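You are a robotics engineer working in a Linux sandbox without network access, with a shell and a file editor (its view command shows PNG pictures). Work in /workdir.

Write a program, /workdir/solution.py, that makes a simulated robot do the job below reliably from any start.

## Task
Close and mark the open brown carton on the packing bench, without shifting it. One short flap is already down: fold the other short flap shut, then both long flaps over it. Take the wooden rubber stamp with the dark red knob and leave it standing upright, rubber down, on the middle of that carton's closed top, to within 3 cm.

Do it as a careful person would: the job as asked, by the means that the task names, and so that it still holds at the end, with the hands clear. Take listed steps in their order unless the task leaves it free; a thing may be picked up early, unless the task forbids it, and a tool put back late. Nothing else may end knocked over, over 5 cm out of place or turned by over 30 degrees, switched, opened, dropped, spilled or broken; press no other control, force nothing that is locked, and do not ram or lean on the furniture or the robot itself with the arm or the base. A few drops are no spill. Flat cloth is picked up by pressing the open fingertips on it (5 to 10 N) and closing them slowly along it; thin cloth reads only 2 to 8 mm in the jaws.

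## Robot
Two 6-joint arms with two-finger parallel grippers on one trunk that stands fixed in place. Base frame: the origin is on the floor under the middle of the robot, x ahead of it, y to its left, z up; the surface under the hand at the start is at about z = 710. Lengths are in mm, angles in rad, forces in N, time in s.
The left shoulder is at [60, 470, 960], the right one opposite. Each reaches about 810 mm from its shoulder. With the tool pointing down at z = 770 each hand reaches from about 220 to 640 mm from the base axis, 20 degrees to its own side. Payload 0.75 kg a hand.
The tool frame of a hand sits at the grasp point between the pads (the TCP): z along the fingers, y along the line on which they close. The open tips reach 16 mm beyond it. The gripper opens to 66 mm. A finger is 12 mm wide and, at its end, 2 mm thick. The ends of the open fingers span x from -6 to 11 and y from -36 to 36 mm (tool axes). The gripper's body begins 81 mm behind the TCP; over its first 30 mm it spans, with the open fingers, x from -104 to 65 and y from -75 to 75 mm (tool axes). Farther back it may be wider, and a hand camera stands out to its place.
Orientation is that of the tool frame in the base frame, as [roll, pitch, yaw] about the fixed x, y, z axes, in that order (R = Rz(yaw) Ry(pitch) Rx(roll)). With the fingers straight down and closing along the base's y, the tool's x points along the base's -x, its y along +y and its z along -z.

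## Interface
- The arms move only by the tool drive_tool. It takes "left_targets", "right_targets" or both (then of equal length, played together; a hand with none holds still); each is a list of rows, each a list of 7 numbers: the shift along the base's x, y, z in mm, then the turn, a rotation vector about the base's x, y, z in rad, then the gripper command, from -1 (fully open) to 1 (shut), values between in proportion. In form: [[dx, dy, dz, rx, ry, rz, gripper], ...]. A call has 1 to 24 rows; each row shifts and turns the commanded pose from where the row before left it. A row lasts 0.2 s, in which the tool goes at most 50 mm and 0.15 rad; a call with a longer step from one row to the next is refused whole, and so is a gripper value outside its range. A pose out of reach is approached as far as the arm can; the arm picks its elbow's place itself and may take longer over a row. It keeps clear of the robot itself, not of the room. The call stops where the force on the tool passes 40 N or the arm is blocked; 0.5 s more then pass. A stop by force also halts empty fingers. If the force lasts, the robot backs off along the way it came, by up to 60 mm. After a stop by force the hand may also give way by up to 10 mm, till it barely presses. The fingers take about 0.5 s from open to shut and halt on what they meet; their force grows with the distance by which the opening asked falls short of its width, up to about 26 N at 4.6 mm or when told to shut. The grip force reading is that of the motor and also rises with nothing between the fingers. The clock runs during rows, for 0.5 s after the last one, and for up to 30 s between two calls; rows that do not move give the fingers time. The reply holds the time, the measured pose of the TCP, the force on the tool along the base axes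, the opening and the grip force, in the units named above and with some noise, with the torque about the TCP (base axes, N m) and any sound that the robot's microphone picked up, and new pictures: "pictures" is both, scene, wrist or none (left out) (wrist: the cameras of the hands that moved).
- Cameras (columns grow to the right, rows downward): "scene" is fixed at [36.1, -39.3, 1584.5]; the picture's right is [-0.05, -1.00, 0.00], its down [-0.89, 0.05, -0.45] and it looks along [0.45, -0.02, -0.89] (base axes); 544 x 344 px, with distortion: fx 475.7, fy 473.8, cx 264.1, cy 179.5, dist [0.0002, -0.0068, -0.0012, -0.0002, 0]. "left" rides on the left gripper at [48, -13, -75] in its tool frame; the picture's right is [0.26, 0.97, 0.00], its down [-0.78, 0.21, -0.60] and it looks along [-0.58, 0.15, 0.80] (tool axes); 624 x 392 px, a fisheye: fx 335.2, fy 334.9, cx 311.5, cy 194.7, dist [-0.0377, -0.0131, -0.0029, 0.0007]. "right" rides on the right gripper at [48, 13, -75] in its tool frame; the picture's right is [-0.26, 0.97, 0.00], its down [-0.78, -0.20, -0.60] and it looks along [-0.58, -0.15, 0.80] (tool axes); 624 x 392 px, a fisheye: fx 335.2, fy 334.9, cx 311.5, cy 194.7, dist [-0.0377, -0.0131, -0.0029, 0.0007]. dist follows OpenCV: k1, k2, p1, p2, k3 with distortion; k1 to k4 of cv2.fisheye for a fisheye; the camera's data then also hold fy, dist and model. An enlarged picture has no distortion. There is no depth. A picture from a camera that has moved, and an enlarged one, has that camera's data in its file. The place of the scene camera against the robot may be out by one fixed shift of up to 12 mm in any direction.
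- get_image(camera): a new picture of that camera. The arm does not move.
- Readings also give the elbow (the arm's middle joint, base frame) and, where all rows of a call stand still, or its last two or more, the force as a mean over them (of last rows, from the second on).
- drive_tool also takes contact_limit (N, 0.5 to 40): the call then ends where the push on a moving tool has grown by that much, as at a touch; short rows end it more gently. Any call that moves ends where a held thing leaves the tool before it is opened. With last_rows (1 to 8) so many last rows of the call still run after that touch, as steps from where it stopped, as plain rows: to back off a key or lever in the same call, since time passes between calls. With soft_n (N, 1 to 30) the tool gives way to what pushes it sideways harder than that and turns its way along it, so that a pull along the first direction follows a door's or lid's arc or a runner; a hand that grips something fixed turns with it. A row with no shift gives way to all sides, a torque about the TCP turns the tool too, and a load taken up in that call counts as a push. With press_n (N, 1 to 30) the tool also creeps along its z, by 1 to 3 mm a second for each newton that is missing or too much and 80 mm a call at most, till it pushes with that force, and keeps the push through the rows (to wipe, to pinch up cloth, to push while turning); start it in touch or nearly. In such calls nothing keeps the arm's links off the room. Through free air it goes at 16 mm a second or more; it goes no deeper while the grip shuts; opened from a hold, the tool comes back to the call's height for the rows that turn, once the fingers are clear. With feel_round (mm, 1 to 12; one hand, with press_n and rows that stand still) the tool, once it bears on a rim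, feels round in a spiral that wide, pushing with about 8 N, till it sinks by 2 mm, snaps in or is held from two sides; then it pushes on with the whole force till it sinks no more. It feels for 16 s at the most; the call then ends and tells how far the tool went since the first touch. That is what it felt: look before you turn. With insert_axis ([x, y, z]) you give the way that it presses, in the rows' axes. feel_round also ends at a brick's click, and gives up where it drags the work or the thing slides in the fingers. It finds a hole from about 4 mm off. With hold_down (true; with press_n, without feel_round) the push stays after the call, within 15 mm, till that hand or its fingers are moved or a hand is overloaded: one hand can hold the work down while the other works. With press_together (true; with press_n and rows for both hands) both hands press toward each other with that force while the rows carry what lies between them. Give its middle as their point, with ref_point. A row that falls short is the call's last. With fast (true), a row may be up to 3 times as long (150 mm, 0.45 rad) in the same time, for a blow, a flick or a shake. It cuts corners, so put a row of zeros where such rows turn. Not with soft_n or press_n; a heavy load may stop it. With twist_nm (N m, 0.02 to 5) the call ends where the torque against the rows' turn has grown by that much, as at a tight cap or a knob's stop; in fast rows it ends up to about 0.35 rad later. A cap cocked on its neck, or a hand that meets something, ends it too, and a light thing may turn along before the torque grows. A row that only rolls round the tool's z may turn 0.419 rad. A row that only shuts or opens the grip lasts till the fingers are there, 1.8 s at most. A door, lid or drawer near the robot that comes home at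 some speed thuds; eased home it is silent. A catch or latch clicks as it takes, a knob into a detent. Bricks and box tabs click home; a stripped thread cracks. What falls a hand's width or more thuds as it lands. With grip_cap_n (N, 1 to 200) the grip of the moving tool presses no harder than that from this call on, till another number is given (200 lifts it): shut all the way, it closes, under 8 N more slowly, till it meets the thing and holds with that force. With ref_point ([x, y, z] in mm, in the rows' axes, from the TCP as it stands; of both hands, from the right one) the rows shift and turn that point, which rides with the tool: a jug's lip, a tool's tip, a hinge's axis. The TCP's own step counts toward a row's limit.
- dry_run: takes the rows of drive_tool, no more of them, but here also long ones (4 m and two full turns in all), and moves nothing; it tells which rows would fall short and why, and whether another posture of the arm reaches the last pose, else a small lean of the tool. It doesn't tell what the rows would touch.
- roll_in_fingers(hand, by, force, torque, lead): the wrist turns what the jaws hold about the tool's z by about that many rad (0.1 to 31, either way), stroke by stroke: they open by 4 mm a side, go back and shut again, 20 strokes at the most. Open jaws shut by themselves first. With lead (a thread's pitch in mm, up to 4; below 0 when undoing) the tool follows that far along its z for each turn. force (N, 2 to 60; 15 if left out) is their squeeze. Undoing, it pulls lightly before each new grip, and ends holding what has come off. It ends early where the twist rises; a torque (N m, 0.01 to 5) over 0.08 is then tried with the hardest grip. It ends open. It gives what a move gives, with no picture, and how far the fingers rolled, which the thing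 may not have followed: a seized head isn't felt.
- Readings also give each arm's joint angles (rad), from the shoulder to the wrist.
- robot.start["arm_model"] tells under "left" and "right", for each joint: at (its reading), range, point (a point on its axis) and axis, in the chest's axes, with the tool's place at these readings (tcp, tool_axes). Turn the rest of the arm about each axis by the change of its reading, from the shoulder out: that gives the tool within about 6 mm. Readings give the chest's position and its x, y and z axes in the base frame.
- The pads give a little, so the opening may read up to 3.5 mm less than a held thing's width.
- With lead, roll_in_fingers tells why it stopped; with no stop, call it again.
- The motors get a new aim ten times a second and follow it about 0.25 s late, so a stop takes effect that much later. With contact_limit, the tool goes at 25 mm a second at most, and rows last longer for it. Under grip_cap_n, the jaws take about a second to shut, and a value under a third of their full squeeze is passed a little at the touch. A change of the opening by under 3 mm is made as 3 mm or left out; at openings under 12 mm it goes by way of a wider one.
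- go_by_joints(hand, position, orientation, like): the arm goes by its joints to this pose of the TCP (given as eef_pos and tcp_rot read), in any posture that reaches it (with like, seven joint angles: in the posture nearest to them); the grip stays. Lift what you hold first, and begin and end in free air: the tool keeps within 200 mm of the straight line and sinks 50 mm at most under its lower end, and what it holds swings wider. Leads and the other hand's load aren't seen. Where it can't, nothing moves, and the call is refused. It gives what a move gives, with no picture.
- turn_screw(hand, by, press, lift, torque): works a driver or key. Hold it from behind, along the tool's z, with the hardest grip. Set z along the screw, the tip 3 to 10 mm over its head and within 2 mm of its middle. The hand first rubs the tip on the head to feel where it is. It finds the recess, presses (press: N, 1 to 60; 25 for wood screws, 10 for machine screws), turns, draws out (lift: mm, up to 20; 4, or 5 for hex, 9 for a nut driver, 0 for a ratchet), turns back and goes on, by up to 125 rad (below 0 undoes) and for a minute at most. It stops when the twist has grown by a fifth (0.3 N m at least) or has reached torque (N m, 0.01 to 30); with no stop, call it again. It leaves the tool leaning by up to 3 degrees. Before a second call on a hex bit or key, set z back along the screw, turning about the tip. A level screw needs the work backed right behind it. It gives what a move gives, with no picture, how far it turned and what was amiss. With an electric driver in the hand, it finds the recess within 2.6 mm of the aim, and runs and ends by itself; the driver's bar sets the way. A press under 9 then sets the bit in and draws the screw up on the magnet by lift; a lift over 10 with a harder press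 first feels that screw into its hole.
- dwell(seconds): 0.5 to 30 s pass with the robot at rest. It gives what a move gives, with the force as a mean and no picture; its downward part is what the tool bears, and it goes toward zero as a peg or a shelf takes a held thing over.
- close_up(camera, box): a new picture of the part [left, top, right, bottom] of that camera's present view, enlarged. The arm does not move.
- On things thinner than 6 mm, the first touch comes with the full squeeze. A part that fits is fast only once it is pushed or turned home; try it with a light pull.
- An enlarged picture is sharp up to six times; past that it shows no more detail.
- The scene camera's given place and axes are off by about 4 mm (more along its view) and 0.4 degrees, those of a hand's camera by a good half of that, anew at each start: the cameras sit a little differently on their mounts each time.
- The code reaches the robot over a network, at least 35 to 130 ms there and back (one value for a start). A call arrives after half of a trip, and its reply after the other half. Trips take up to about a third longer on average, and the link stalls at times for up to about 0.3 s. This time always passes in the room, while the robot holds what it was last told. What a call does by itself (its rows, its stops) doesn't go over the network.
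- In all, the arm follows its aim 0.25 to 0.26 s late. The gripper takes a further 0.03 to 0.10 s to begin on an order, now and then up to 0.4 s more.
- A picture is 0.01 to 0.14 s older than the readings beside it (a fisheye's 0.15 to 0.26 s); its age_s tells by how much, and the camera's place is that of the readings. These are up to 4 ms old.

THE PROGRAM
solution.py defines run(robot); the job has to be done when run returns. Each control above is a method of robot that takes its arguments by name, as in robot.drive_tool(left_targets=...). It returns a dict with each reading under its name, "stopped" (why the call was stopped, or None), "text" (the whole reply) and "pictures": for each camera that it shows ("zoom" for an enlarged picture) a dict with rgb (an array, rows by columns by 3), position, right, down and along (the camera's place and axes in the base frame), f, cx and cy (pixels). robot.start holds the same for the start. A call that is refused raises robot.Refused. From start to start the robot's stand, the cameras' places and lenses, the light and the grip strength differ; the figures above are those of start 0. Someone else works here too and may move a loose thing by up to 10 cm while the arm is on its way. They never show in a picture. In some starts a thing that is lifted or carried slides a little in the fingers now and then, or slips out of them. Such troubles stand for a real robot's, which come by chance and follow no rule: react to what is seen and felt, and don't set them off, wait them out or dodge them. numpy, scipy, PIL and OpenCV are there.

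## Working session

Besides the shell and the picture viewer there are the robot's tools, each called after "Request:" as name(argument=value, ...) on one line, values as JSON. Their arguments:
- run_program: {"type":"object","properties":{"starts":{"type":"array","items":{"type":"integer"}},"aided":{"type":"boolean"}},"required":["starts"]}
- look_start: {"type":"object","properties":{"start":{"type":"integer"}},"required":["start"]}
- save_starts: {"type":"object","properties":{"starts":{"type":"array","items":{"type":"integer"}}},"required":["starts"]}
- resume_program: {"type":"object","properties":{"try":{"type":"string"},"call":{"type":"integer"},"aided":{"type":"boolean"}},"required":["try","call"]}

Start 0 reads:
time: 0.0
left_eef_pos: [334.8, 116.2, 1049.3]
left_tcp_rot: [3.133, -0.007, 3.14]
left_ft_force: [0.7, -0.6, 0.6]
left_moment: [0.04, 0.0, 0.0]
left_opening: 66.0
left_grip_force: 0.0
left_joint angles: [0.911, 0.321, 0.0, 1.173, 0.0, 1.662, 0.908]
left_elbow: [152.9, 351.1, 1226.0]
right_eef_pos: [348.8, -230.3, 1078.5]
right_tcp_rot: [-3.136, -0.011, -3.141]
right_ft_force: [0.5, -0.1, -0.4]
right_moment: [0.0, -0.05, 0.01]
right_opening: 66.0
right_grip_force: 0.0
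right_joint angles: [0.691, 0.065, 0.0, 1.431, 0.003, 1.658, 0.689]
right_elbow: [120.1, -420.0, 1256.1]
chest position: [-0.1, 0.1, 960.0]
chest axes: [[1.0, -0.0002, 0.0], [0.0002, 1.0, 0.0], [0.0, 0.0, 1.0]]
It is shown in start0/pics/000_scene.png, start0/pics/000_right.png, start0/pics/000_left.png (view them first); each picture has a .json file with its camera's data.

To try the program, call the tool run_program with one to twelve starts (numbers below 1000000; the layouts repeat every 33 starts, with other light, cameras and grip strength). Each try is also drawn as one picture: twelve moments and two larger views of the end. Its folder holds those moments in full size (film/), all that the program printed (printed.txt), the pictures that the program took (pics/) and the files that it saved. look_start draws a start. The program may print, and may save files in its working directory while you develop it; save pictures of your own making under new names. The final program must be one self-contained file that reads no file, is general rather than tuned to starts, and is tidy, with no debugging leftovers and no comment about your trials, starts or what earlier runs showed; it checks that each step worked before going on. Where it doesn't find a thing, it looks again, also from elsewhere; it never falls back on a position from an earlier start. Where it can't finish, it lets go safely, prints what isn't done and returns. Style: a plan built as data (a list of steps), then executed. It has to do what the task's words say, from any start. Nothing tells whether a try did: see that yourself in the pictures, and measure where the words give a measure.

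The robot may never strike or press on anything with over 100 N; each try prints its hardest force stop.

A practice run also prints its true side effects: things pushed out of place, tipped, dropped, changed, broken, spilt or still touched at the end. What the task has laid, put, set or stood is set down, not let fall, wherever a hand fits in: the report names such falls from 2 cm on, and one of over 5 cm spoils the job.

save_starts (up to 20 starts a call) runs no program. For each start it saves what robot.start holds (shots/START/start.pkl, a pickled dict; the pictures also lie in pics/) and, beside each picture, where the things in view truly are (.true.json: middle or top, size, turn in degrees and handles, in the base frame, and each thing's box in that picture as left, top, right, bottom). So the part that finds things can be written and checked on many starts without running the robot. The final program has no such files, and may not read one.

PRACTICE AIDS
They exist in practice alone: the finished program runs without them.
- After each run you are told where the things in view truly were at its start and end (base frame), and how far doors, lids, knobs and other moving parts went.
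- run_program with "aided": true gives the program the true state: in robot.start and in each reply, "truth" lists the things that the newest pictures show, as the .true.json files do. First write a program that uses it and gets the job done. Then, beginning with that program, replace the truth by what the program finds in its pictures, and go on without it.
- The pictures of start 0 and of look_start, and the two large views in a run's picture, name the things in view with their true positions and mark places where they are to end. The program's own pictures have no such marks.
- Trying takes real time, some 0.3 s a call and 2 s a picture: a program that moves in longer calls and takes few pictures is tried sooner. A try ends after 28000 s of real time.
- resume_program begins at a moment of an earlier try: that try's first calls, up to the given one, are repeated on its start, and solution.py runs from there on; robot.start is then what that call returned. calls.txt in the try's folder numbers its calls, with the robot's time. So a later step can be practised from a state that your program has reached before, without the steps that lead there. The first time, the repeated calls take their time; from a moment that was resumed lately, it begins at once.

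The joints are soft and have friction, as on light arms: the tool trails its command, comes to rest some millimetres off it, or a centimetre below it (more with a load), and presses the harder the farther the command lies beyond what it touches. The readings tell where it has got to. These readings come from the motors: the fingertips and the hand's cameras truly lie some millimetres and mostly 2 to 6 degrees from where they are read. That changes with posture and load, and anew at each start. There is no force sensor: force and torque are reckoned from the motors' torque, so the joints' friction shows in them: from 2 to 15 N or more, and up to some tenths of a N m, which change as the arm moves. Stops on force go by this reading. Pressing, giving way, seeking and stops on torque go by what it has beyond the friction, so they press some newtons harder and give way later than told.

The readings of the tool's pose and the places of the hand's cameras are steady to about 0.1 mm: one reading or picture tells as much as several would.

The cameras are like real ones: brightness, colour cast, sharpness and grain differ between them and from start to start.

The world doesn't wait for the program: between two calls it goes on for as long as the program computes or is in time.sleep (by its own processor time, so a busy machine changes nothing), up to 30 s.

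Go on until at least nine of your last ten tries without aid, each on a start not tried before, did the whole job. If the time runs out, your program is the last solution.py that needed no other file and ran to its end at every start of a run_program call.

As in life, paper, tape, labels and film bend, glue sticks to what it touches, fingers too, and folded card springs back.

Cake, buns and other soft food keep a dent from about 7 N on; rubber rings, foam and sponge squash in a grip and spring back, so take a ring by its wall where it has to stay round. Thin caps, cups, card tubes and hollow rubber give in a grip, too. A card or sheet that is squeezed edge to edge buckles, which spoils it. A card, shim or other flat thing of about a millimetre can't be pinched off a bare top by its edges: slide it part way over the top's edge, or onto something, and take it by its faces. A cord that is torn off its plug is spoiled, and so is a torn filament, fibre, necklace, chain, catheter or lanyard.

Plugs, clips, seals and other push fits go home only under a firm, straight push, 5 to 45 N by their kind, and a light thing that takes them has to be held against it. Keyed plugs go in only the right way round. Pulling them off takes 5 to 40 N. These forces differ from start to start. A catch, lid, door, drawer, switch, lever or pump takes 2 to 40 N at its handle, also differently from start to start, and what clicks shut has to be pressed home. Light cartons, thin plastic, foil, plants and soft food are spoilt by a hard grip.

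```bash
cd /workdir; ls -laR . | head -60; cat start0/pics/*.json; nproc; free -g; python3 -V; pip list 2>/dev/null
```

```text
.:
total 16
drwxr-xr-x  4 agent agent 4096 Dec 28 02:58 .
drwxr-xr-x 22 root  root  4096 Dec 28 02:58 ..
drwxr-xr-x  2 agent agent 4096 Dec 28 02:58 pics
drwxr-xr-x  3 agent agent 4096 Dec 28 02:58 start0

./pics:
total 8
drwxr-xr-x 2 agent agent 4096 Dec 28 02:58 .
drwxr-xr-x 4 agent agent 4096 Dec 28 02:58 ..

./start0:
total 12
drwxr-xr-x 3 agent agent 4096 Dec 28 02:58 .
drwxr-xr-x 4 agent agent 4096 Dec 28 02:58 ..
drwxr-xr-x 2 agent agent 4096 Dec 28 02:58 pics

./start0/pics:
total 912
drwxr-xr-x 2 agent agent   4096 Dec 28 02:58 .
drwxr-xr-x 3 agent agent   4096 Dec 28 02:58 ..
-rw-r--r-- 1 agent agent    274 Jan  1  1970 000_left.json
-rw-r--r-- 1 agent agent 311556 Jan  1  1970 000_left.png
-rw-r--r-- 1 agent agent    277 Jan  1  1970 000_right.json
-rw-r--r-- 1 agent agent 354651 Jan  1  1970 000_right.png
-rw-r--r-- 1 agent agent    276 Jan  1  1970 000_scene.json
-rw-r--r-- 1 agent agent 240645 Jan  1  1970 000_scene.png
{"position": [289.3, 103.3, 1124.4], "right": [-0.2557, 0.9667, 0.0107], "down": [0.7805, 0.1999, 0.5924], "along": [0.5705, 0.1598, -0.8056], "f": 335.2, "cx": 311.5, "cy": 194.7, "fy": 334.9, "dist": [-0.0377, -0.0131, -0.0029, 0.0007], "model": "fisheye", "age_s": 0.183}{"position": [301.4, -217.1, 1153.5], "right": [0.2535, 0.9673, -0.0087], "down": [0.7825, -0.1997, 0.5898], "along": [0.5688, -0.1564, -0.8075], "f": 335.2, "cx": 311.5, "cy": 194.7, "fy": 334.9, "dist": [-0.0377, -0.0131, -0.0029, 0.0007], "model": "fisheye", "age_s": 0.231}{"position": [36.1, -39.3, 1584.5], "right": [-0.0528, -0.9986, 0.0], "down": [-0.8935, 0.0472, -0.4465], "along": [0.4459, -0.0236, -0.8948], "f": 475.7, "cx": 264.1, "cy":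 179.5, "fy": 473.8, "dist": [0.0002, -0.0068, -0.0012, -0.0002, 0], "model": "radial", "age_s": 0.037}2
               total        used        free      shared  buff/cache   available
Mem:               3           0           3           0           0           3
Swap:              0           0           0
Python 3.13.15
```

View /workdir/start0/pics/000_scene.png

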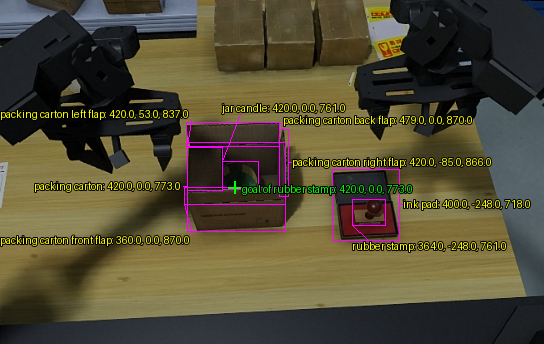

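View /workdir/start0/pics/000_right.png

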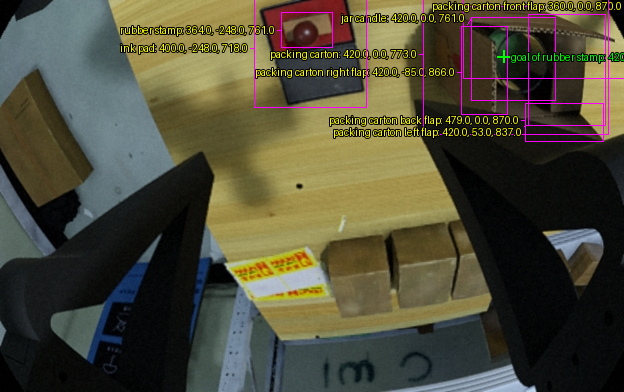

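View /workdir/start0/pics/000_left.png

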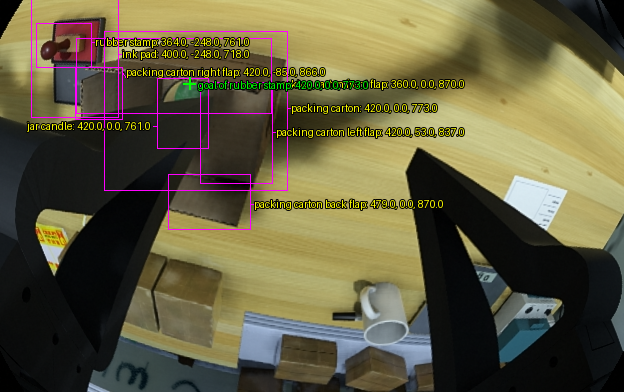

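Request:
save_starts(starts=[0,1,2,3,4,5,6,7,8,9,10,11,12,13,14,15,16,17,18,19])

```text
shots/0: start.pkl, pics/000_scene.true.json, pics/000_right.true.json, pics/000_left.true.json
shots/1: start.pkl, pics/000_scene.true.json, pics/000_right.true.json, pics/000_left.true.json
shots/2: start.pkl, pics/000_scene.true.json, pics/000_right.true.json, pics/000_left.true.json
shots/3: start.pkl, pics/000_scene.true.json, pics/000_right.true.json, pics/000_left.true.json
shots/4: start.pkl, pics/000_scene.true.json, pics/000_right.true.json, pics/000_left.true.json
shots/5: start.pkl, pics/000_scene.true.json, pics/000_right.true.json, pics/000_left.true.json
shots/6: start.pkl, pics/000_scene.true.json, pics/000_right.true.json, pics/000_left.true.json
shots/7: start.pkl, pics/000_scene.true.json, pics/000_right.true.json, pics/000_left.true.json
shots/8: start.pkl, pics/000_scene.true.json, pics/000_right.true.json, pics/000_left.true.json
shots/9: start.pkl, pics/000_scene.true.json, pics/000_right.true.json, pics/000_left.true.json
shots/10: start.pkl, pics/000_scene.true.json, pics/000_right.true.json, pics/000_left.true.json
shots/11: start.pkl, pics/000_scene.true.json, pics/000_right.true.json, pics/000_left.true.json
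shots/12: start.pkl, pics/000_scene.true.json, pics/000_right.true.json, pics/000_left.true.json
shots/13: start.pkl, pics/000_scene.true.json, pics/000_right.true.json, pics/000_left.true.json
shots/14: start.pkl, pics/000_scene.true.json, pics/000_right.true.json, pics/000_left.true.json
shots/15: start.pkl, pics/000_scene.true.json, pics/000_right.true.json, pics/000_left.true.json
shots/16: start.pkl, pics/000_scene.true.json, pics/000_right.true.json, pics/000_left.true.json
shots/17: start.pkl, pics/000_scene.true.json, pics/000_right.true.json, pics/000_left.true.json
shots/18: start.pkl, pics/000_scene.true.json, pics/000_right.true.json, pics/000_left.true.json
shots/19: start.pkl, pics/000_scene.true.json, pics/000_right.true.json, pics/000_left.true.json
```

```bash
cd /workdir; ls -R shots | head -40; cat shots/0/pics/*scene.true.json; python3 -c "
import pickle,numpy as np
d=pickle.load(open('shots/0/start.pkl','rb'))
for k,v in d.items():
    if k=='pictures':
        for c,p in v.items(): print(c,{a:(b.shape if a=='rgb' else b) for a,b in p.items()})
    else: print(k,v)
"; python3 -c "import scipy,cv2,numpy,PIL;print(scipy.__version__,cv2.__version__,numpy.__version__,PIL.__version__)"; python3 -c "import matplotlib"; python3 -c "import torch"; python3 -c "import sklearn"; which gcc g++ cc
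```

```text
shots:
0
1
10
11
12
13
14
15
16
17
18
19
2
3
4
5
6
7
8
9

shots/0:
pics
start.pkl

shots/0/pics:
000_left.json
000_left.png
000_left.true.json
000_right.json
000_right.png
000_right.true.json
000_scene.json
000_scene.png
000_scene.true.json

shots/1:
pics
start.pkl
{"time_s": 0.0, "things": [{"name": "packing carton right flap", "centre": [420.0, -85.0, 866.0], "handles": [[420.0, -87.0, 888.0]], "moves": "turns", "axis": [1.0, 0.0, 0.0], "pivot": [420.0, -82.0, 837.0], "now": 5.0, "shut_open": [-90.0, 60.0], "box": [279, 129, 288, 196]}, {"name": "packing carton back flap", "centre": [479.0, 0.0, 870.0], "handles": [[480.0, 0.0, 892.0]], "moves": "turns", "axis": [0.0, 1.0, 0.0], "pivot": [477.0, 0.0, 842.0], "now": 4.0, "shut_open": [-90.0, 60.0], "box": [186, 122, 279, 146]}, {"name": "packing carton front flap", "centre": [360.0, 0.0, 870.0], "handles": [[358.0, 0.0, 892.0]], "moves": "turns", "axis": [0.0, -1.0, 0.0], "pivot": [363.0, 0.0, 842.0], "now": 6.0, "shut_open": [-90.0, 60.0], "box": [184, 187, 285, 204]}, {"name": "rubber stamp", "centre": [364.0, -248.0, 761.0], "size": [56.0, 29.0, 75.0], "yaw": -90.0, "tilt": 0, "foot_top_z": [724.0, 799.0], "box": [352, 199, 385, 225]}, {"name": "packing carton", "centre": [420.0, 0.0, 773.0], "size": [168.0, 118.0, 127.0], "yaw": -90.0, "tilt": 0, "foot_top_z": [710.0, 837.0], "box": [187, 142, 285, 231]}, {"name": "packing carton left flap", "centre": [420.0, 53.0, 837.0], "handles": [[420.0, 31.0, 837.0]], "moves": "turns", "axis": [-1.0, 0.0, 0.0], "pivot": [420.0, 82.0, 837.0], "now": -90.0, "shut_open": [-90.0, 60.0], "box": [187, 147, 222, 190]}, {"name": "jar candle", "centre": [420.0, 0.0, 761.0], "size": [80.0, 80.0, 90.0], "yaw": -90.0, "tilt": 0, "foot_top_z": [716.0, 806.0], "box": [222, 161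, 258, 189]}, {"name": "ink pad", "centre": [400.0, -248.0, 718.0], "size": [110.0, 144.0, 16.0], "yaw": -90.0, "tilt": 0, "foot_top_z": [710.0, 726.0], "box": [332, 169, 399, 240]}]}stopped None
text time: 0.0
left_eef_pos: [334.8, 116.2, 1049.3]
left_tcp_rot: [3.133, -0.007, 3.14]
left_ft_force: [0.7, -0.6, 0.6]
left_moment: [0.04, 0.0, 0.0]
left_opening: 66.0
left_grip_force: 0.0
left_joint angles: [0.911, 0.321, 0.0, 1.173, 0.0, 1.662, 0.908]
left_elbow: [152.9, 351.1, 1226.0]
right_eef_pos: [348.8, -230.3, 1078.5]
right_tcp_rot: [-3.136, -0.011, -3.141]
right_ft_force: [0.5, -0.1, -0.4]
right_moment: [0.0, -0.05, 0.01]
right_opening: 66.0
right_grip_force: 0.0
right_joint angles: [0.691, 0.065, 0.0, 1.431, 0.003, 1.658, 0.689]
right_elbow: [120.1, -420.0, 1256.1]
chest position: [-0.1, 0.1, 960.0]
chest axes: [[1.0, -0.0002, 0.0], [0.0002, 1.0, 0.0], [0.0, 0.0, 1.0]]
time 0.0
left_eef_pos [334.8, 116.2, 1049.3]
left_tcp_rot [3.133, -0.007, 3.14]
left_ft_force [0.7, -0.6, 0.6]
left_moment [0.04, 0.0, 0.0]
left_opening 66.0
left_grip_force 0.0
left_joint angles [0.911, 0.321, 0.0, 1.173, 0.0, 1.662, 0.908]
left_elbow [152.9, 351.1, 1226.0]
right_eef_pos [348.8, -230.3, 1078.5]
right_tcp_rot [-3.136, -0.011, -3.141]
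right_ft_force [0.5, -0.1, -0.4]
right_moment [0.0, -0.05, 0.01]
right_opening 66.0
right_grip_force 0.0
right_joint angles [0.691, 0.065, 0.0, 1.431, 0.003, 1.658, 0.689]
right_elbow [120.1, -420.0, 1256.1]
chest position [-0.1, 0.1, 960.0]
chest axes [[1.0, -0.0002, 0.0], [0.0002, 1.0, 0.0], [0.0, 0.0, 1.0]]
scene {'position': array([  36.1,  -39.3, 1584.5]), 'right': array([-0.0528, -0.9986,  0.    ]), 'down': array([-0.8935,  0.0472, -0.4465]), 'along': array([ 0.4459, -0.0236, -0.8948]), 'f': 475.7, 'cx': 264.1, 'cy': 179.5, 'fy': 473.8, 'dist': array([ 0.0002, -0.0068, -0.0012, -0.0002,  0.    ]), 'model': 'radial', 'age_s': 0.037, 'rgb': (344, 544, 3)}
right {'position': array([ 301.4, -217.1, 1153.5]), 'right': array([ 0.2535,  0.9673, -0.0087]), 'down': array([ 0.7825, -0.1997,  0.5898]), 'along': array([ 0.5688, -0.1564, -0.8075]), 'f': 335.2, 'cx': 311.5, 'cy': 194.7, 'fy': 334.9, 'dist': array([-0.0377, -0.0131, -0.0029,  0.0007]), 'model': 'fisheye', 'age_s': 0.231, 'rgb': (392, 624, 3)}
left {'position': array([ 289.3,  103.3, 1124.4]), 'right': array([-0.2557,  0.9667,  0.0107]), 'down': array([0.7805, 0.1999, 0.5924]), 'along': array([ 0.5705,  0.1598, -0.8056]), 'f': 335.2, 'cx': 311.5, 'cy': 194.7, 'fy': 334.9, 'dist': array([-0.0377, -0.0131, -0.0029,  0.0007]), 'model': 'fisheye', 'age_s': 0.183, 'rgb': (392, 624, 3)}
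arm_model {'left': {'at': [0.91036, 0.32079, 0.0, 1.17269, 0.00087, 1.66103, 0.90827], 'range': [[-3.05433, 3.05433], [-1.81514, 1.22173], [0.0, 0.0], [0.03491, 3.10669], [-3.05433, 3.05433], [-1.8326, 2.19911], [-3.05433, 3.05433]], 'point': [[60.0, 470.0, -48.0], [60.0, 470.0, 0.0], [60.0, 470.0, 0.0], [152.7, 350.7, 265.9], [275.0, 193.2, 281.4], [336.2, 114.5, 289.1], [335.3, 115.5, 184.4]], 'axis': [[0.0, 0.0, -1.0], [0.7898, 0.6134, 0.0], [0.0, 0.0, 0.0], [0.7898, 0.6134, 0.0], [-0.6116, 0.7874, -0.0774], [0.7898, 0.6134, -0.0008], [0.0085, -0.0096, 0.9999]], 'slides': [False, False, False, False, False, False, False], 'tcp': [334.5, 116.4, 89.4], 'tool_axes': [[-1.0, 0.0014, 0.0077], [0.0014, 1.0, 0.0095], [-0.0077, 0.0096, -0.9999]]}, 'right': {'at': [0.69132, 0.06405, 0.0, 1.43117, 0.00262, 1.65876, 0.68993], 'range': [[-3.05433, 3.05433], [-1.81514, 1.22173], [0.0, 0.0], [0.03491, 3.10669], [-3.05433, 3.05433], [-1.8326, 2.19911], [-3.05433, 3.05433]], 'point': [[60.0, -470.0, -48.1], [60.0, -470.0, 0.0], [60.0, -470.0, 0.0], [120.6, -419.9, 295.6], [274.2, -292.7, 310.7], [351.0, -229.2, 318.3], [349.9, -229.8, 213.5]], 'axis': [[0.0, 0.0, 1.0], [-0.6375, 0.7704, 0.0], [0.0, 0.0, 0.0], [-0.6375, 0.7704, 0.0], [0.7682, 0.6357, 0.0757], [-0.6377, 0.7703, 0.0027], [-0.0111, -0.0057, -0.9999]], 'slides': [False, False, False, False, False, False, False], 'tcp': [348.9, -230.3, 118.5], 'tool_axes': [[-0.9999, -0.0008, 0.0103], [-0.0009, 1.0, -0.0057], [-0.0103, -0.0057, -0.9999]]}}
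1.16.1 4.12.0 2.3.5 12.3.0Traceback (most recent call last):
  File "<string>", line 1, in <module>
    import matplotlib
ModuleNotFoundError: No module named 'matplotlib'
Traceback (most recent call last):
  File "<string>", line 1, in <module>
    import torch
ModuleNotFoundError: No module named 'torch'
Traceback (most recent call last):
  File "<string>", line 1, in <module>
    import sklearn
ModuleNotFoundError: No module named 'sklearn'
which: no gcc in (/usr/local/sbin:/usr/local/bin:/usr/sbin:/usr/bin:/sbin:/bin)
which: no g++ in (/usr/local/sbin:/usr/local/bin:/usr/sbin:/usr/bin:/sbin:/bin)
which: no cc in (/usr/local/sbin:/usr/local/bin:/usr/sbin:/usr/bin:/sbin:/bin)
```

Request:
save_starts(starts=[20,21,22,23,24,25,26,27,28,29,30,31,32,33,34,35,36,37,38,39])

```text
shots/20: start.pkl, pics/000_scene.true.json, pics/000_right.true.json, pics/000_left.true.json
shots/21: start.pkl, pics/000_scene.true.json, pics/000_right.true.json, pics/000_left.true.json
shots/22: start.pkl, pics/000_scene.true.json, pics/000_right.true.json, pics/000_left.true.json
shots/23: start.pkl, pics/000_scene.true.json, pics/000_right.true.json, pics/000_left.true.json
shots/24: start.pkl, pics/000_scene.true.json, pics/000_right.true.json, pics/000_left.true.json
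shots/25: start.pkl, pics/000_scene.true.json, pics/000_right.true.json, pics/000_left.true.json
shots/26: start.pkl, pics/000_scene.true.json, pics/000_right.true.json, pics/000_left.true.json
shots/27: start.pkl, pics/000_scene.true.json, pics/000_right.true.json, pics/000_left.true.json
shots/28: start.pkl, pics/000_scene.true.json, pics/000_right.true.json, pics/000_left.true.json
shots/29: start.pkl, pics/000_scene.true.json, pics/000_right.true.json, pics/000_left.true.json
shots/30: start.pkl, pics/000_scene.true.json, pics/000_right.true.json, pics/000_left.true.json
shots/31: start.pkl, pics/000_scene.true.json, pics/000_right.true.json, pics/000_left.true.json
shots/32: start.pkl, pics/000_scene.true.json, pics/000_right.true.json, pics/000_left.true.json
shots/33: start.pkl, pics/000_scene.true.json, pics/000_right.true.json, pics/000_left.true.json
shots/34: start.pkl, pics/000_scene.true.json, pics/000_right.true.json, pics/000_left.true.json
shots/35: start.pkl, pics/000_scene.true.json, pics/000_right.true.json, pics/000_left.true.json
shots/36: start.pkl, pics/000_scene.true.json, pics/000_right.true.json, pics/000_left.true.json
shots/37: start.pkl, pics/000_scene.true.json, pics/000_right.true.json, pics/000_left.true.json
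shots/38: start.pkl, pics/000_scene.true.json, pics/000_right.true.json, pics/000_left.true.json
shots/39: start.pkl, pics/000_scene.true.json, pics/000_right.true.json, pics/000_left.true.json
```

```bash
cd /workdir; mkdir -p dev; cat > dev/summ.py <<'E'
import json,pickle,sys,glob,os
import numpy as np
for s in sorted(int(x) for x in os.listdir('shots')):
    T={}
    for c in ['left','right','scene']:
        for t in json.load(open(f'shots/{s}/pics/000_{c}.true.json'))['things']: T[t['name']]=t
    d=pickle.load(open(f'shots/{s}/start.pkl','rb'))
    c=T['packing carton']; st=T.get('rubber stamp'); p=T.get('ink pad')
    fl={k.replace('packing carton ','').replace(' flap',''):v['now'] for k,v in T.items() if 'flap' in k}
    print(s,c['centre'],c['size'],c['yaw'],c['foot_top_z'],fl,'| st',st and (st['centre'],st['size'],st['yaw']),'|',[k for k in T if 'carton' not in k and k not in('rubber stamp','ink pad')])
E
python3 dev/summ.py
```

```text
0 [420.0, 0.0, 773.0] [168.0, 118.0, 127.0] -90.0 [710.0, 837.0] {'right': 5.0, 'back': 4.0, 'front': 6.0, 'left': -90.0} | st ([364.0, -248.0, 761.0], [56.0, 29.0, 75.0], -90.0) | ['jar candle']
1 [420.0, 100.0, 773.0] [168.0, 118.0, 127.0] -90.0 [710.0, 837.0] {'right': 5.0, 'back': 4.0, 'front': 6.0, 'left': -90.0} | st ([364.0, -148.0, 761.0], [56.0, 29.0, 75.0], -90.0) | ['jar candle']
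2 [420.0, 50.0, 773.0] [168.0, 118.0, 127.0] -90.0 [710.0, 837.0] {'right': 5.0, 'back': 4.0, 'front': 6.0, 'left': -90.0} | st ([364.0, -198.0, 761.0], [56.0, 29.0, 75.0], -90.0) | ['jar candle']
3 [420.0, 0.0, 773.0] [168.0, 118.0, 127.0] -90.0 [710.0, 837.0] {'right': 5.0, 'back': 4.0, 'front': 6.0, 'left': -90.0} | st ([364.0, -248.0, 761.0], [56.0, 29.0, 75.0], -90.0) | ['jar candle']
4 [420.0, 100.0, 773.0] [168.0, 118.0, 127.0] -90.0 [710.0, 837.0] {'right': 5.0, 'back': 4.0, 'front': 6.0, 'left': -90.0} | st ([364.0, -148.0, 761.0], [56.0, 29.0, 75.0], -90.0) | ['jar candle', 'mug']
5 [420.0, 50.0, 773.0] [168.0, 118.0, 127.0] -90.0 [710.0, 837.0] {'right': 5.0, 'back': 4.0, 'front': 6.0, 'left': -90.0} | st ([364.0, -198.0, 761.0], [56.0, 29.0, 75.0], -90.0) | ['jar candle']
6 [420.0, 0.0, 773.0] [168.0, 118.0, 127.0] -90.0 [710.0, 837.0] {'right': 5.0, 'back': 4.0, 'front': 6.0, 'left': -90.0} | st ([364.0, -248.0, 761.0], [56.0, 29.0, 75.0], -90.0) | ['jar candle']
7 [420.0, 100.0, 773.0] [168.0, 118.0, 127.0] -90.0 [710.0, 837.0] {'right': 5.0, 'back': 4.0, 'front': 6.0, 'left': -90.0} | st ([364.0, -148.0, 761.0], [56.0, 29.0, 75.0], -90.0) | ['jar candle']
8 [420.0, 50.0, 773.0] [168.0, 118.0, 127.0] -90.0 [710.0, 837.0] {'right': 5.0, 'back': 4.0, 'front': 6.0, 'left': -90.0} | st ([364.0, -198.0, 761.0], [56.0, 29.0, 75.0], -90.0) | ['jar candle', 'paper strip']
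9 [420.0, 0.0, 773.0] [168.0, 118.0, 127.0] -90.0 [710.0, 837.0] {'right': 5.0, 'back': 4.0, 'front': 6.0, 'left': -90.0} | st ([364.0, -248.0, 761.0], [56.0, 29.0, 75.0], -90.0) | ['jar candle']
10 [420.0, 100.0, 773.0] [168.0, 118.0, 127.0] -90.0 [710.0, 837.0] {'right': 5.0, 'back': 4.0, 'front': 6.0, 'left': -90.0} | st ([364.0, -148.0, 761.0], [56.0, 29.0, 75.0], -90.0) | ['jar candle']
11 [420.0, 50.0, 773.0] [168.0, 118.0, 127.0] -90.0 [710.0, 837.0] {'right': 5.0, 'back': 4.0, 'front': 6.0, 'left': -90.0} | st ([364.0, -198.0, 761.0], [56.0, 29.0, 75.0], -90.0) | ['jar candle']
12 [420.0, 0.0, 773.0] [168.0, 118.0, 127.0] -90.0 [710.0, 837.0] {'right': 5.0, 'back': 4.0, 'front': 6.0, 'left': -90.0} | st ([364.0, -248.0, 761.0], [56.0, 29.0, 75.0], -90.0) | ['jar candle']
13 [420.0, 100.0, 773.0] [168.0, 118.0, 127.0] -90.0 [710.0, 837.0] {'right': 5.0, 'back': 4.0, 'front': 6.0, 'left': -90.0} | st ([364.0, -148.0, 761.0], [56.0, 29.0, 75.0], -90.0) | ['jar candle']
14 [420.0, 50.0, 773.0] [168.0, 118.0, 127.0] -90.0 [710.0, 837.0] {'right': 5.0, 'back': 4.0, 'front': 6.0, 'left': -90.0} | st ([364.0, -198.0, 761.0], [56.0, 29.0, 75.0], -90.0) | ['jar candle']
15 [420.0, 0.0, 773.0] [168.0, 118.0, 127.0] -90.0 [710.0, 837.0] {'right': 5.0, 'back': 4.0, 'front': 6.0, 'left': -90.0} | st ([364.0, -248.0, 761.0], [56.0, 29.0, 75.0], -90.0) | ['jar candle']
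16 [420.0, 100.0, 773.0] [168.0, 118.0, 127.0] -90.0 [710.0, 837.0] {'right': 5.0, 'back': 4.0, 'front': 6.0, 'left': -90.0} | st ([364.0, -148.0, 761.0], [56.0, 29.0, 75.0], -90.0) | ['jar candle']
17 [420.0, 50.0, 773.0] [168.0, 118.0, 127.0] -90.0 [710.0, 837.0] {'right': 5.0, 'back': 4.0, 'front': 6.0, 'left': -90.0} | st ([364.0, -198.0, 761.0], [56.0, 29.0, 75.0], -90.0) | ['jar candle']
18 [420.0, 0.0, 773.0] [168.0, 118.0, 127.0] -90.0 [710.0, 837.0] {'right': 5.0, 'back': 4.0, 'front': 6.0, 'left': -90.0} | st ([364.0, -248.0, 761.0], [56.0, 29.0, 75.0], -90.0) | ['jar candle']
19 [420.0, 100.0, 773.0] [168.0, 118.0, 127.0] -90.0 [710.0, 837.0] {'right': 5.0, 'back': 4.0, 'front': 6.0, 'left': -90.0} | st ([364.0, -148.0, 761.0], [56.0, 29.0, 75.0], -90.0) | ['jar candle']
20 [420.0, 50.0, 773.0] [168.0, 118.0, 127.0] -90.0 [710.0, 837.0] {'right': 5.0, 'back': 4.0, 'front': 6.0, 'left': -90.0} | st ([364.0, -198.0, 761.0], [56.0, 29.0, 75.0], -90.0) | ['jar candle']
21 [420.0, 100.0, 773.0] [168.0, 118.0, 127.0] -90.0 [710.0, 837.0] {'right': 5.0, 'back': 4.0, 'front': 6.0, 'left': -90.0} | st ([364.0, -148.0, 761.0], [56.0, 29.0, 75.0], -90.0) | ['jar candle']
22 [420.0, 50.0, 773.0] [168.0, 118.0, 127.0] -90.0 [710.0, 837.0] {'right': 5.0, 'back': 4.0, 'front': 6.0, 'left': -90.0} | st ([364.0, -198.0, 761.0], [56.0, 29.0, 75.0], -90.0) | ['jar candle']
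23 [420.0, 100.0, 773.0] [168.0, 118.0, 127.0] -90.0 [710.0, 837.0] {'right': 5.0, 'back': 4.0, 'front': 6.0, 'left': -90.0} | st ([364.0, -148.0, 761.0], [56.0, 29.0, 75.0], -90.0) | ['jar candle']
24 [420.0, 50.0, 773.0] [168.0, 118.0, 127.0] -90.0 [710.0, 837.0] {'right': 5.0, 'back': 4.0, 'front': 6.0, 'left': -90.0} | st ([364.0, -198.0, 761.0], [56.0, 29.0, 75.0], -90.0) | ['jar candle']
25 [420.0, 50.0, 773.0] [168.0, 118.0, 127.0] -90.0 [710.0, 837.0] {'right': 5.0, 'back': 4.0, 'front': 6.0, 'left': -90.0} | st ([364.0, -198.0, 761.0], [56.0, 29.0, 75.0], -90.0) | ['jar candle']
26 [420.0, 50.0, 773.0] [168.0, 118.0, 127.0] -90.0 [710.0, 837.0] {'right': 5.0, 'back': 4.0, 'front': 6.0, 'left': -90.0} | st ([364.0, -198.0, 761.0], [56.0, 29.0, 75.0], -90.0) | ['jar candle']
27 [420.0, 50.0, 773.0] [168.0, 118.0, 127.0] -90.0 [710.0, 837.0] {'right': 5.0, 'back': 4.0, 'front': 6.0, 'left': -90.0} | st ([364.0, -198.0, 761.0], [56.0, 29.0, 75.0], -90.0) | ['jar candle']
28 [420.0, 50.0, 773.0] [168.0, 118.0, 127.0] -90.0 [710.0, 837.0] {'right': 5.0, 'back': 4.0, 'front': 6.0, 'left': -90.0} | st ([364.0, -198.0, 761.0], [56.0, 29.0, 75.0], -90.0) | ['jar candle']
29 [420.0, 50.0, 773.0] [168.0, 118.0, 127.0] -90.0 [710.0, 837.0] {'right': 5.0, 'back': 4.0, 'front': 6.0, 'left': -90.0} | st ([364.0, -198.0, 761.0], [56.0, 29.0, 75.0], -90.0) | ['jar candle']
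30 [420.0, 50.0, 773.0] [168.0, 118.0, 127.0] -90.0 [710.0, 837.0] {'right': 5.0, 'back': 4.0, 'front': 6.0, 'left': -90.0} | st ([364.0, -198.0, 761.0], [56.0, 29.0, 75.0], -90.0) | ['jar candle']
31 [420.0, 50.0, 773.0] [168.0, 118.0, 127.0] -90.0 [710.0, 837.0] {'right': 5.0, 'back': 4.0, 'front': 6.0, 'left': -90.0} | st ([364.0, -198.0, 761.0], [56.0, 29.0, 75.0], -90.0) | ['jar candle']
32 [420.0, 50.0, 773.0] [168.0, 118.0, 127.0] -90.0 [710.0, 837.0] {'right': 5.0, 'back': 4.0, 'front': 6.0, 'left': -90.0} | st ([364.0, -198.0, 761.0], [56.0, 29.0, 75.0], -90.0) | ['jar candle']
33 [420.0, 0.0, 773.0] [168.0, 118.0, 127.0] -90.0 [710.0, 837.0] {'right': 5.0, 'back': 4.0, 'front': 6.0, 'left': -90.0} | st ([364.0, -248.0, 761.0], [56.0, 29.0, 75.0], -90.0) | ['jar candle']
34 [420.0, 100.0, 773.0] [168.0, 118.0, 127.0] -90.0 [710.0, 837.0] {'right': 5.0, 'back': 4.0, 'front': 6.0, 'left': -90.0} | st ([364.0, -148.0, 761.0], [56.0, 29.0, 75.0], -90.0) | ['jar candle']
35 [420.0, 50.0, 773.0] [168.0, 118.0, 127.0] -90.0 [710.0, 837.0] {'right': 5.0, 'back': 4.0, 'front': 6.0, 'left': -90.0} | st ([364.0, -198.0, 761.0], [56.0, 29.0, 75.0], -90.0) | ['jar candle']
36 [420.0, 0.0, 773.0] [168.0, 118.0, 127.0] -90.0 [710.0, 837.0] {'right': 5.0, 'back': 4.0, 'front': 6.0, 'left': -90.0} | st ([364.0, -248.0, 761.0], [56.0, 29.0, 75.0], -90.0) | ['jar candle']
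37 [420.0, 100.0, 773.0] [168.0, 118.0, 127.0] -90.0 [710.0, 837.0] {'right': 5.0, 'back': 4.0, 'front': 6.0, 'left': -90.0} | st ([364.0, -148.0, 761.0], [56.0, 29.0, 75.0], -90.0) | ['jar candle']
38 [420.0, 50.0, 773.0] [168.0, 118.0, 127.0] -90.0 [710.0, 837.0] {'right': 5.0, 'back': 4.0, 'front': 6.0, 'left': -90.0} | st ([364.0, -198.0, 761.0], [56.0, 29.0, 75.0], -90.0) | ['jar candle']
39 [420.0, 0.0, 773.0] [168.0, 118.0, 127.0] -90.0 [710.0, 837.0] {'right': 5.0, 'back': 4.0, 'front': 6.0, 'left': -90.0} | st ([364.0, -248.0, 761.0], [56.0, 29.0, 75.0], -90.0) | ['jar candle']
```

```bash
cd /workdir; cat > dev/sheet.py <<'E'
import pickle,numpy as np,cv2,sys
from PIL import Image
def sheet(ims,cols,out):
    h,w=ims[0].shape[:2]
    rows=(len(ims)+cols-1)//cols
    S=np.zeros((rows*h,cols*w,3),np.uint8)
    for i,im in enumerate(ims): S[i//cols*h:(i//cols+1)*h,i%cols*w:(i%cols+1)*w]=im
    Image.fromarray(S).save(out)
if __name__=='__main__':
    for k in range(3):
        ims=[]
        for s in range(k*12,k*12+12):
            im=pickle.load(open(f'shots/{s}/start.pkl','rb'))['pictures']['scene']['rgb'].copy()
            cv2.putText(im,str(s),(5,335),0,0.8,(255,255,0),2); ims.append(im)
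        sheet(ims,3,f'dev/sheet{k}.png')
E
python3 dev/sheet.py
```

```text
(no output)
```

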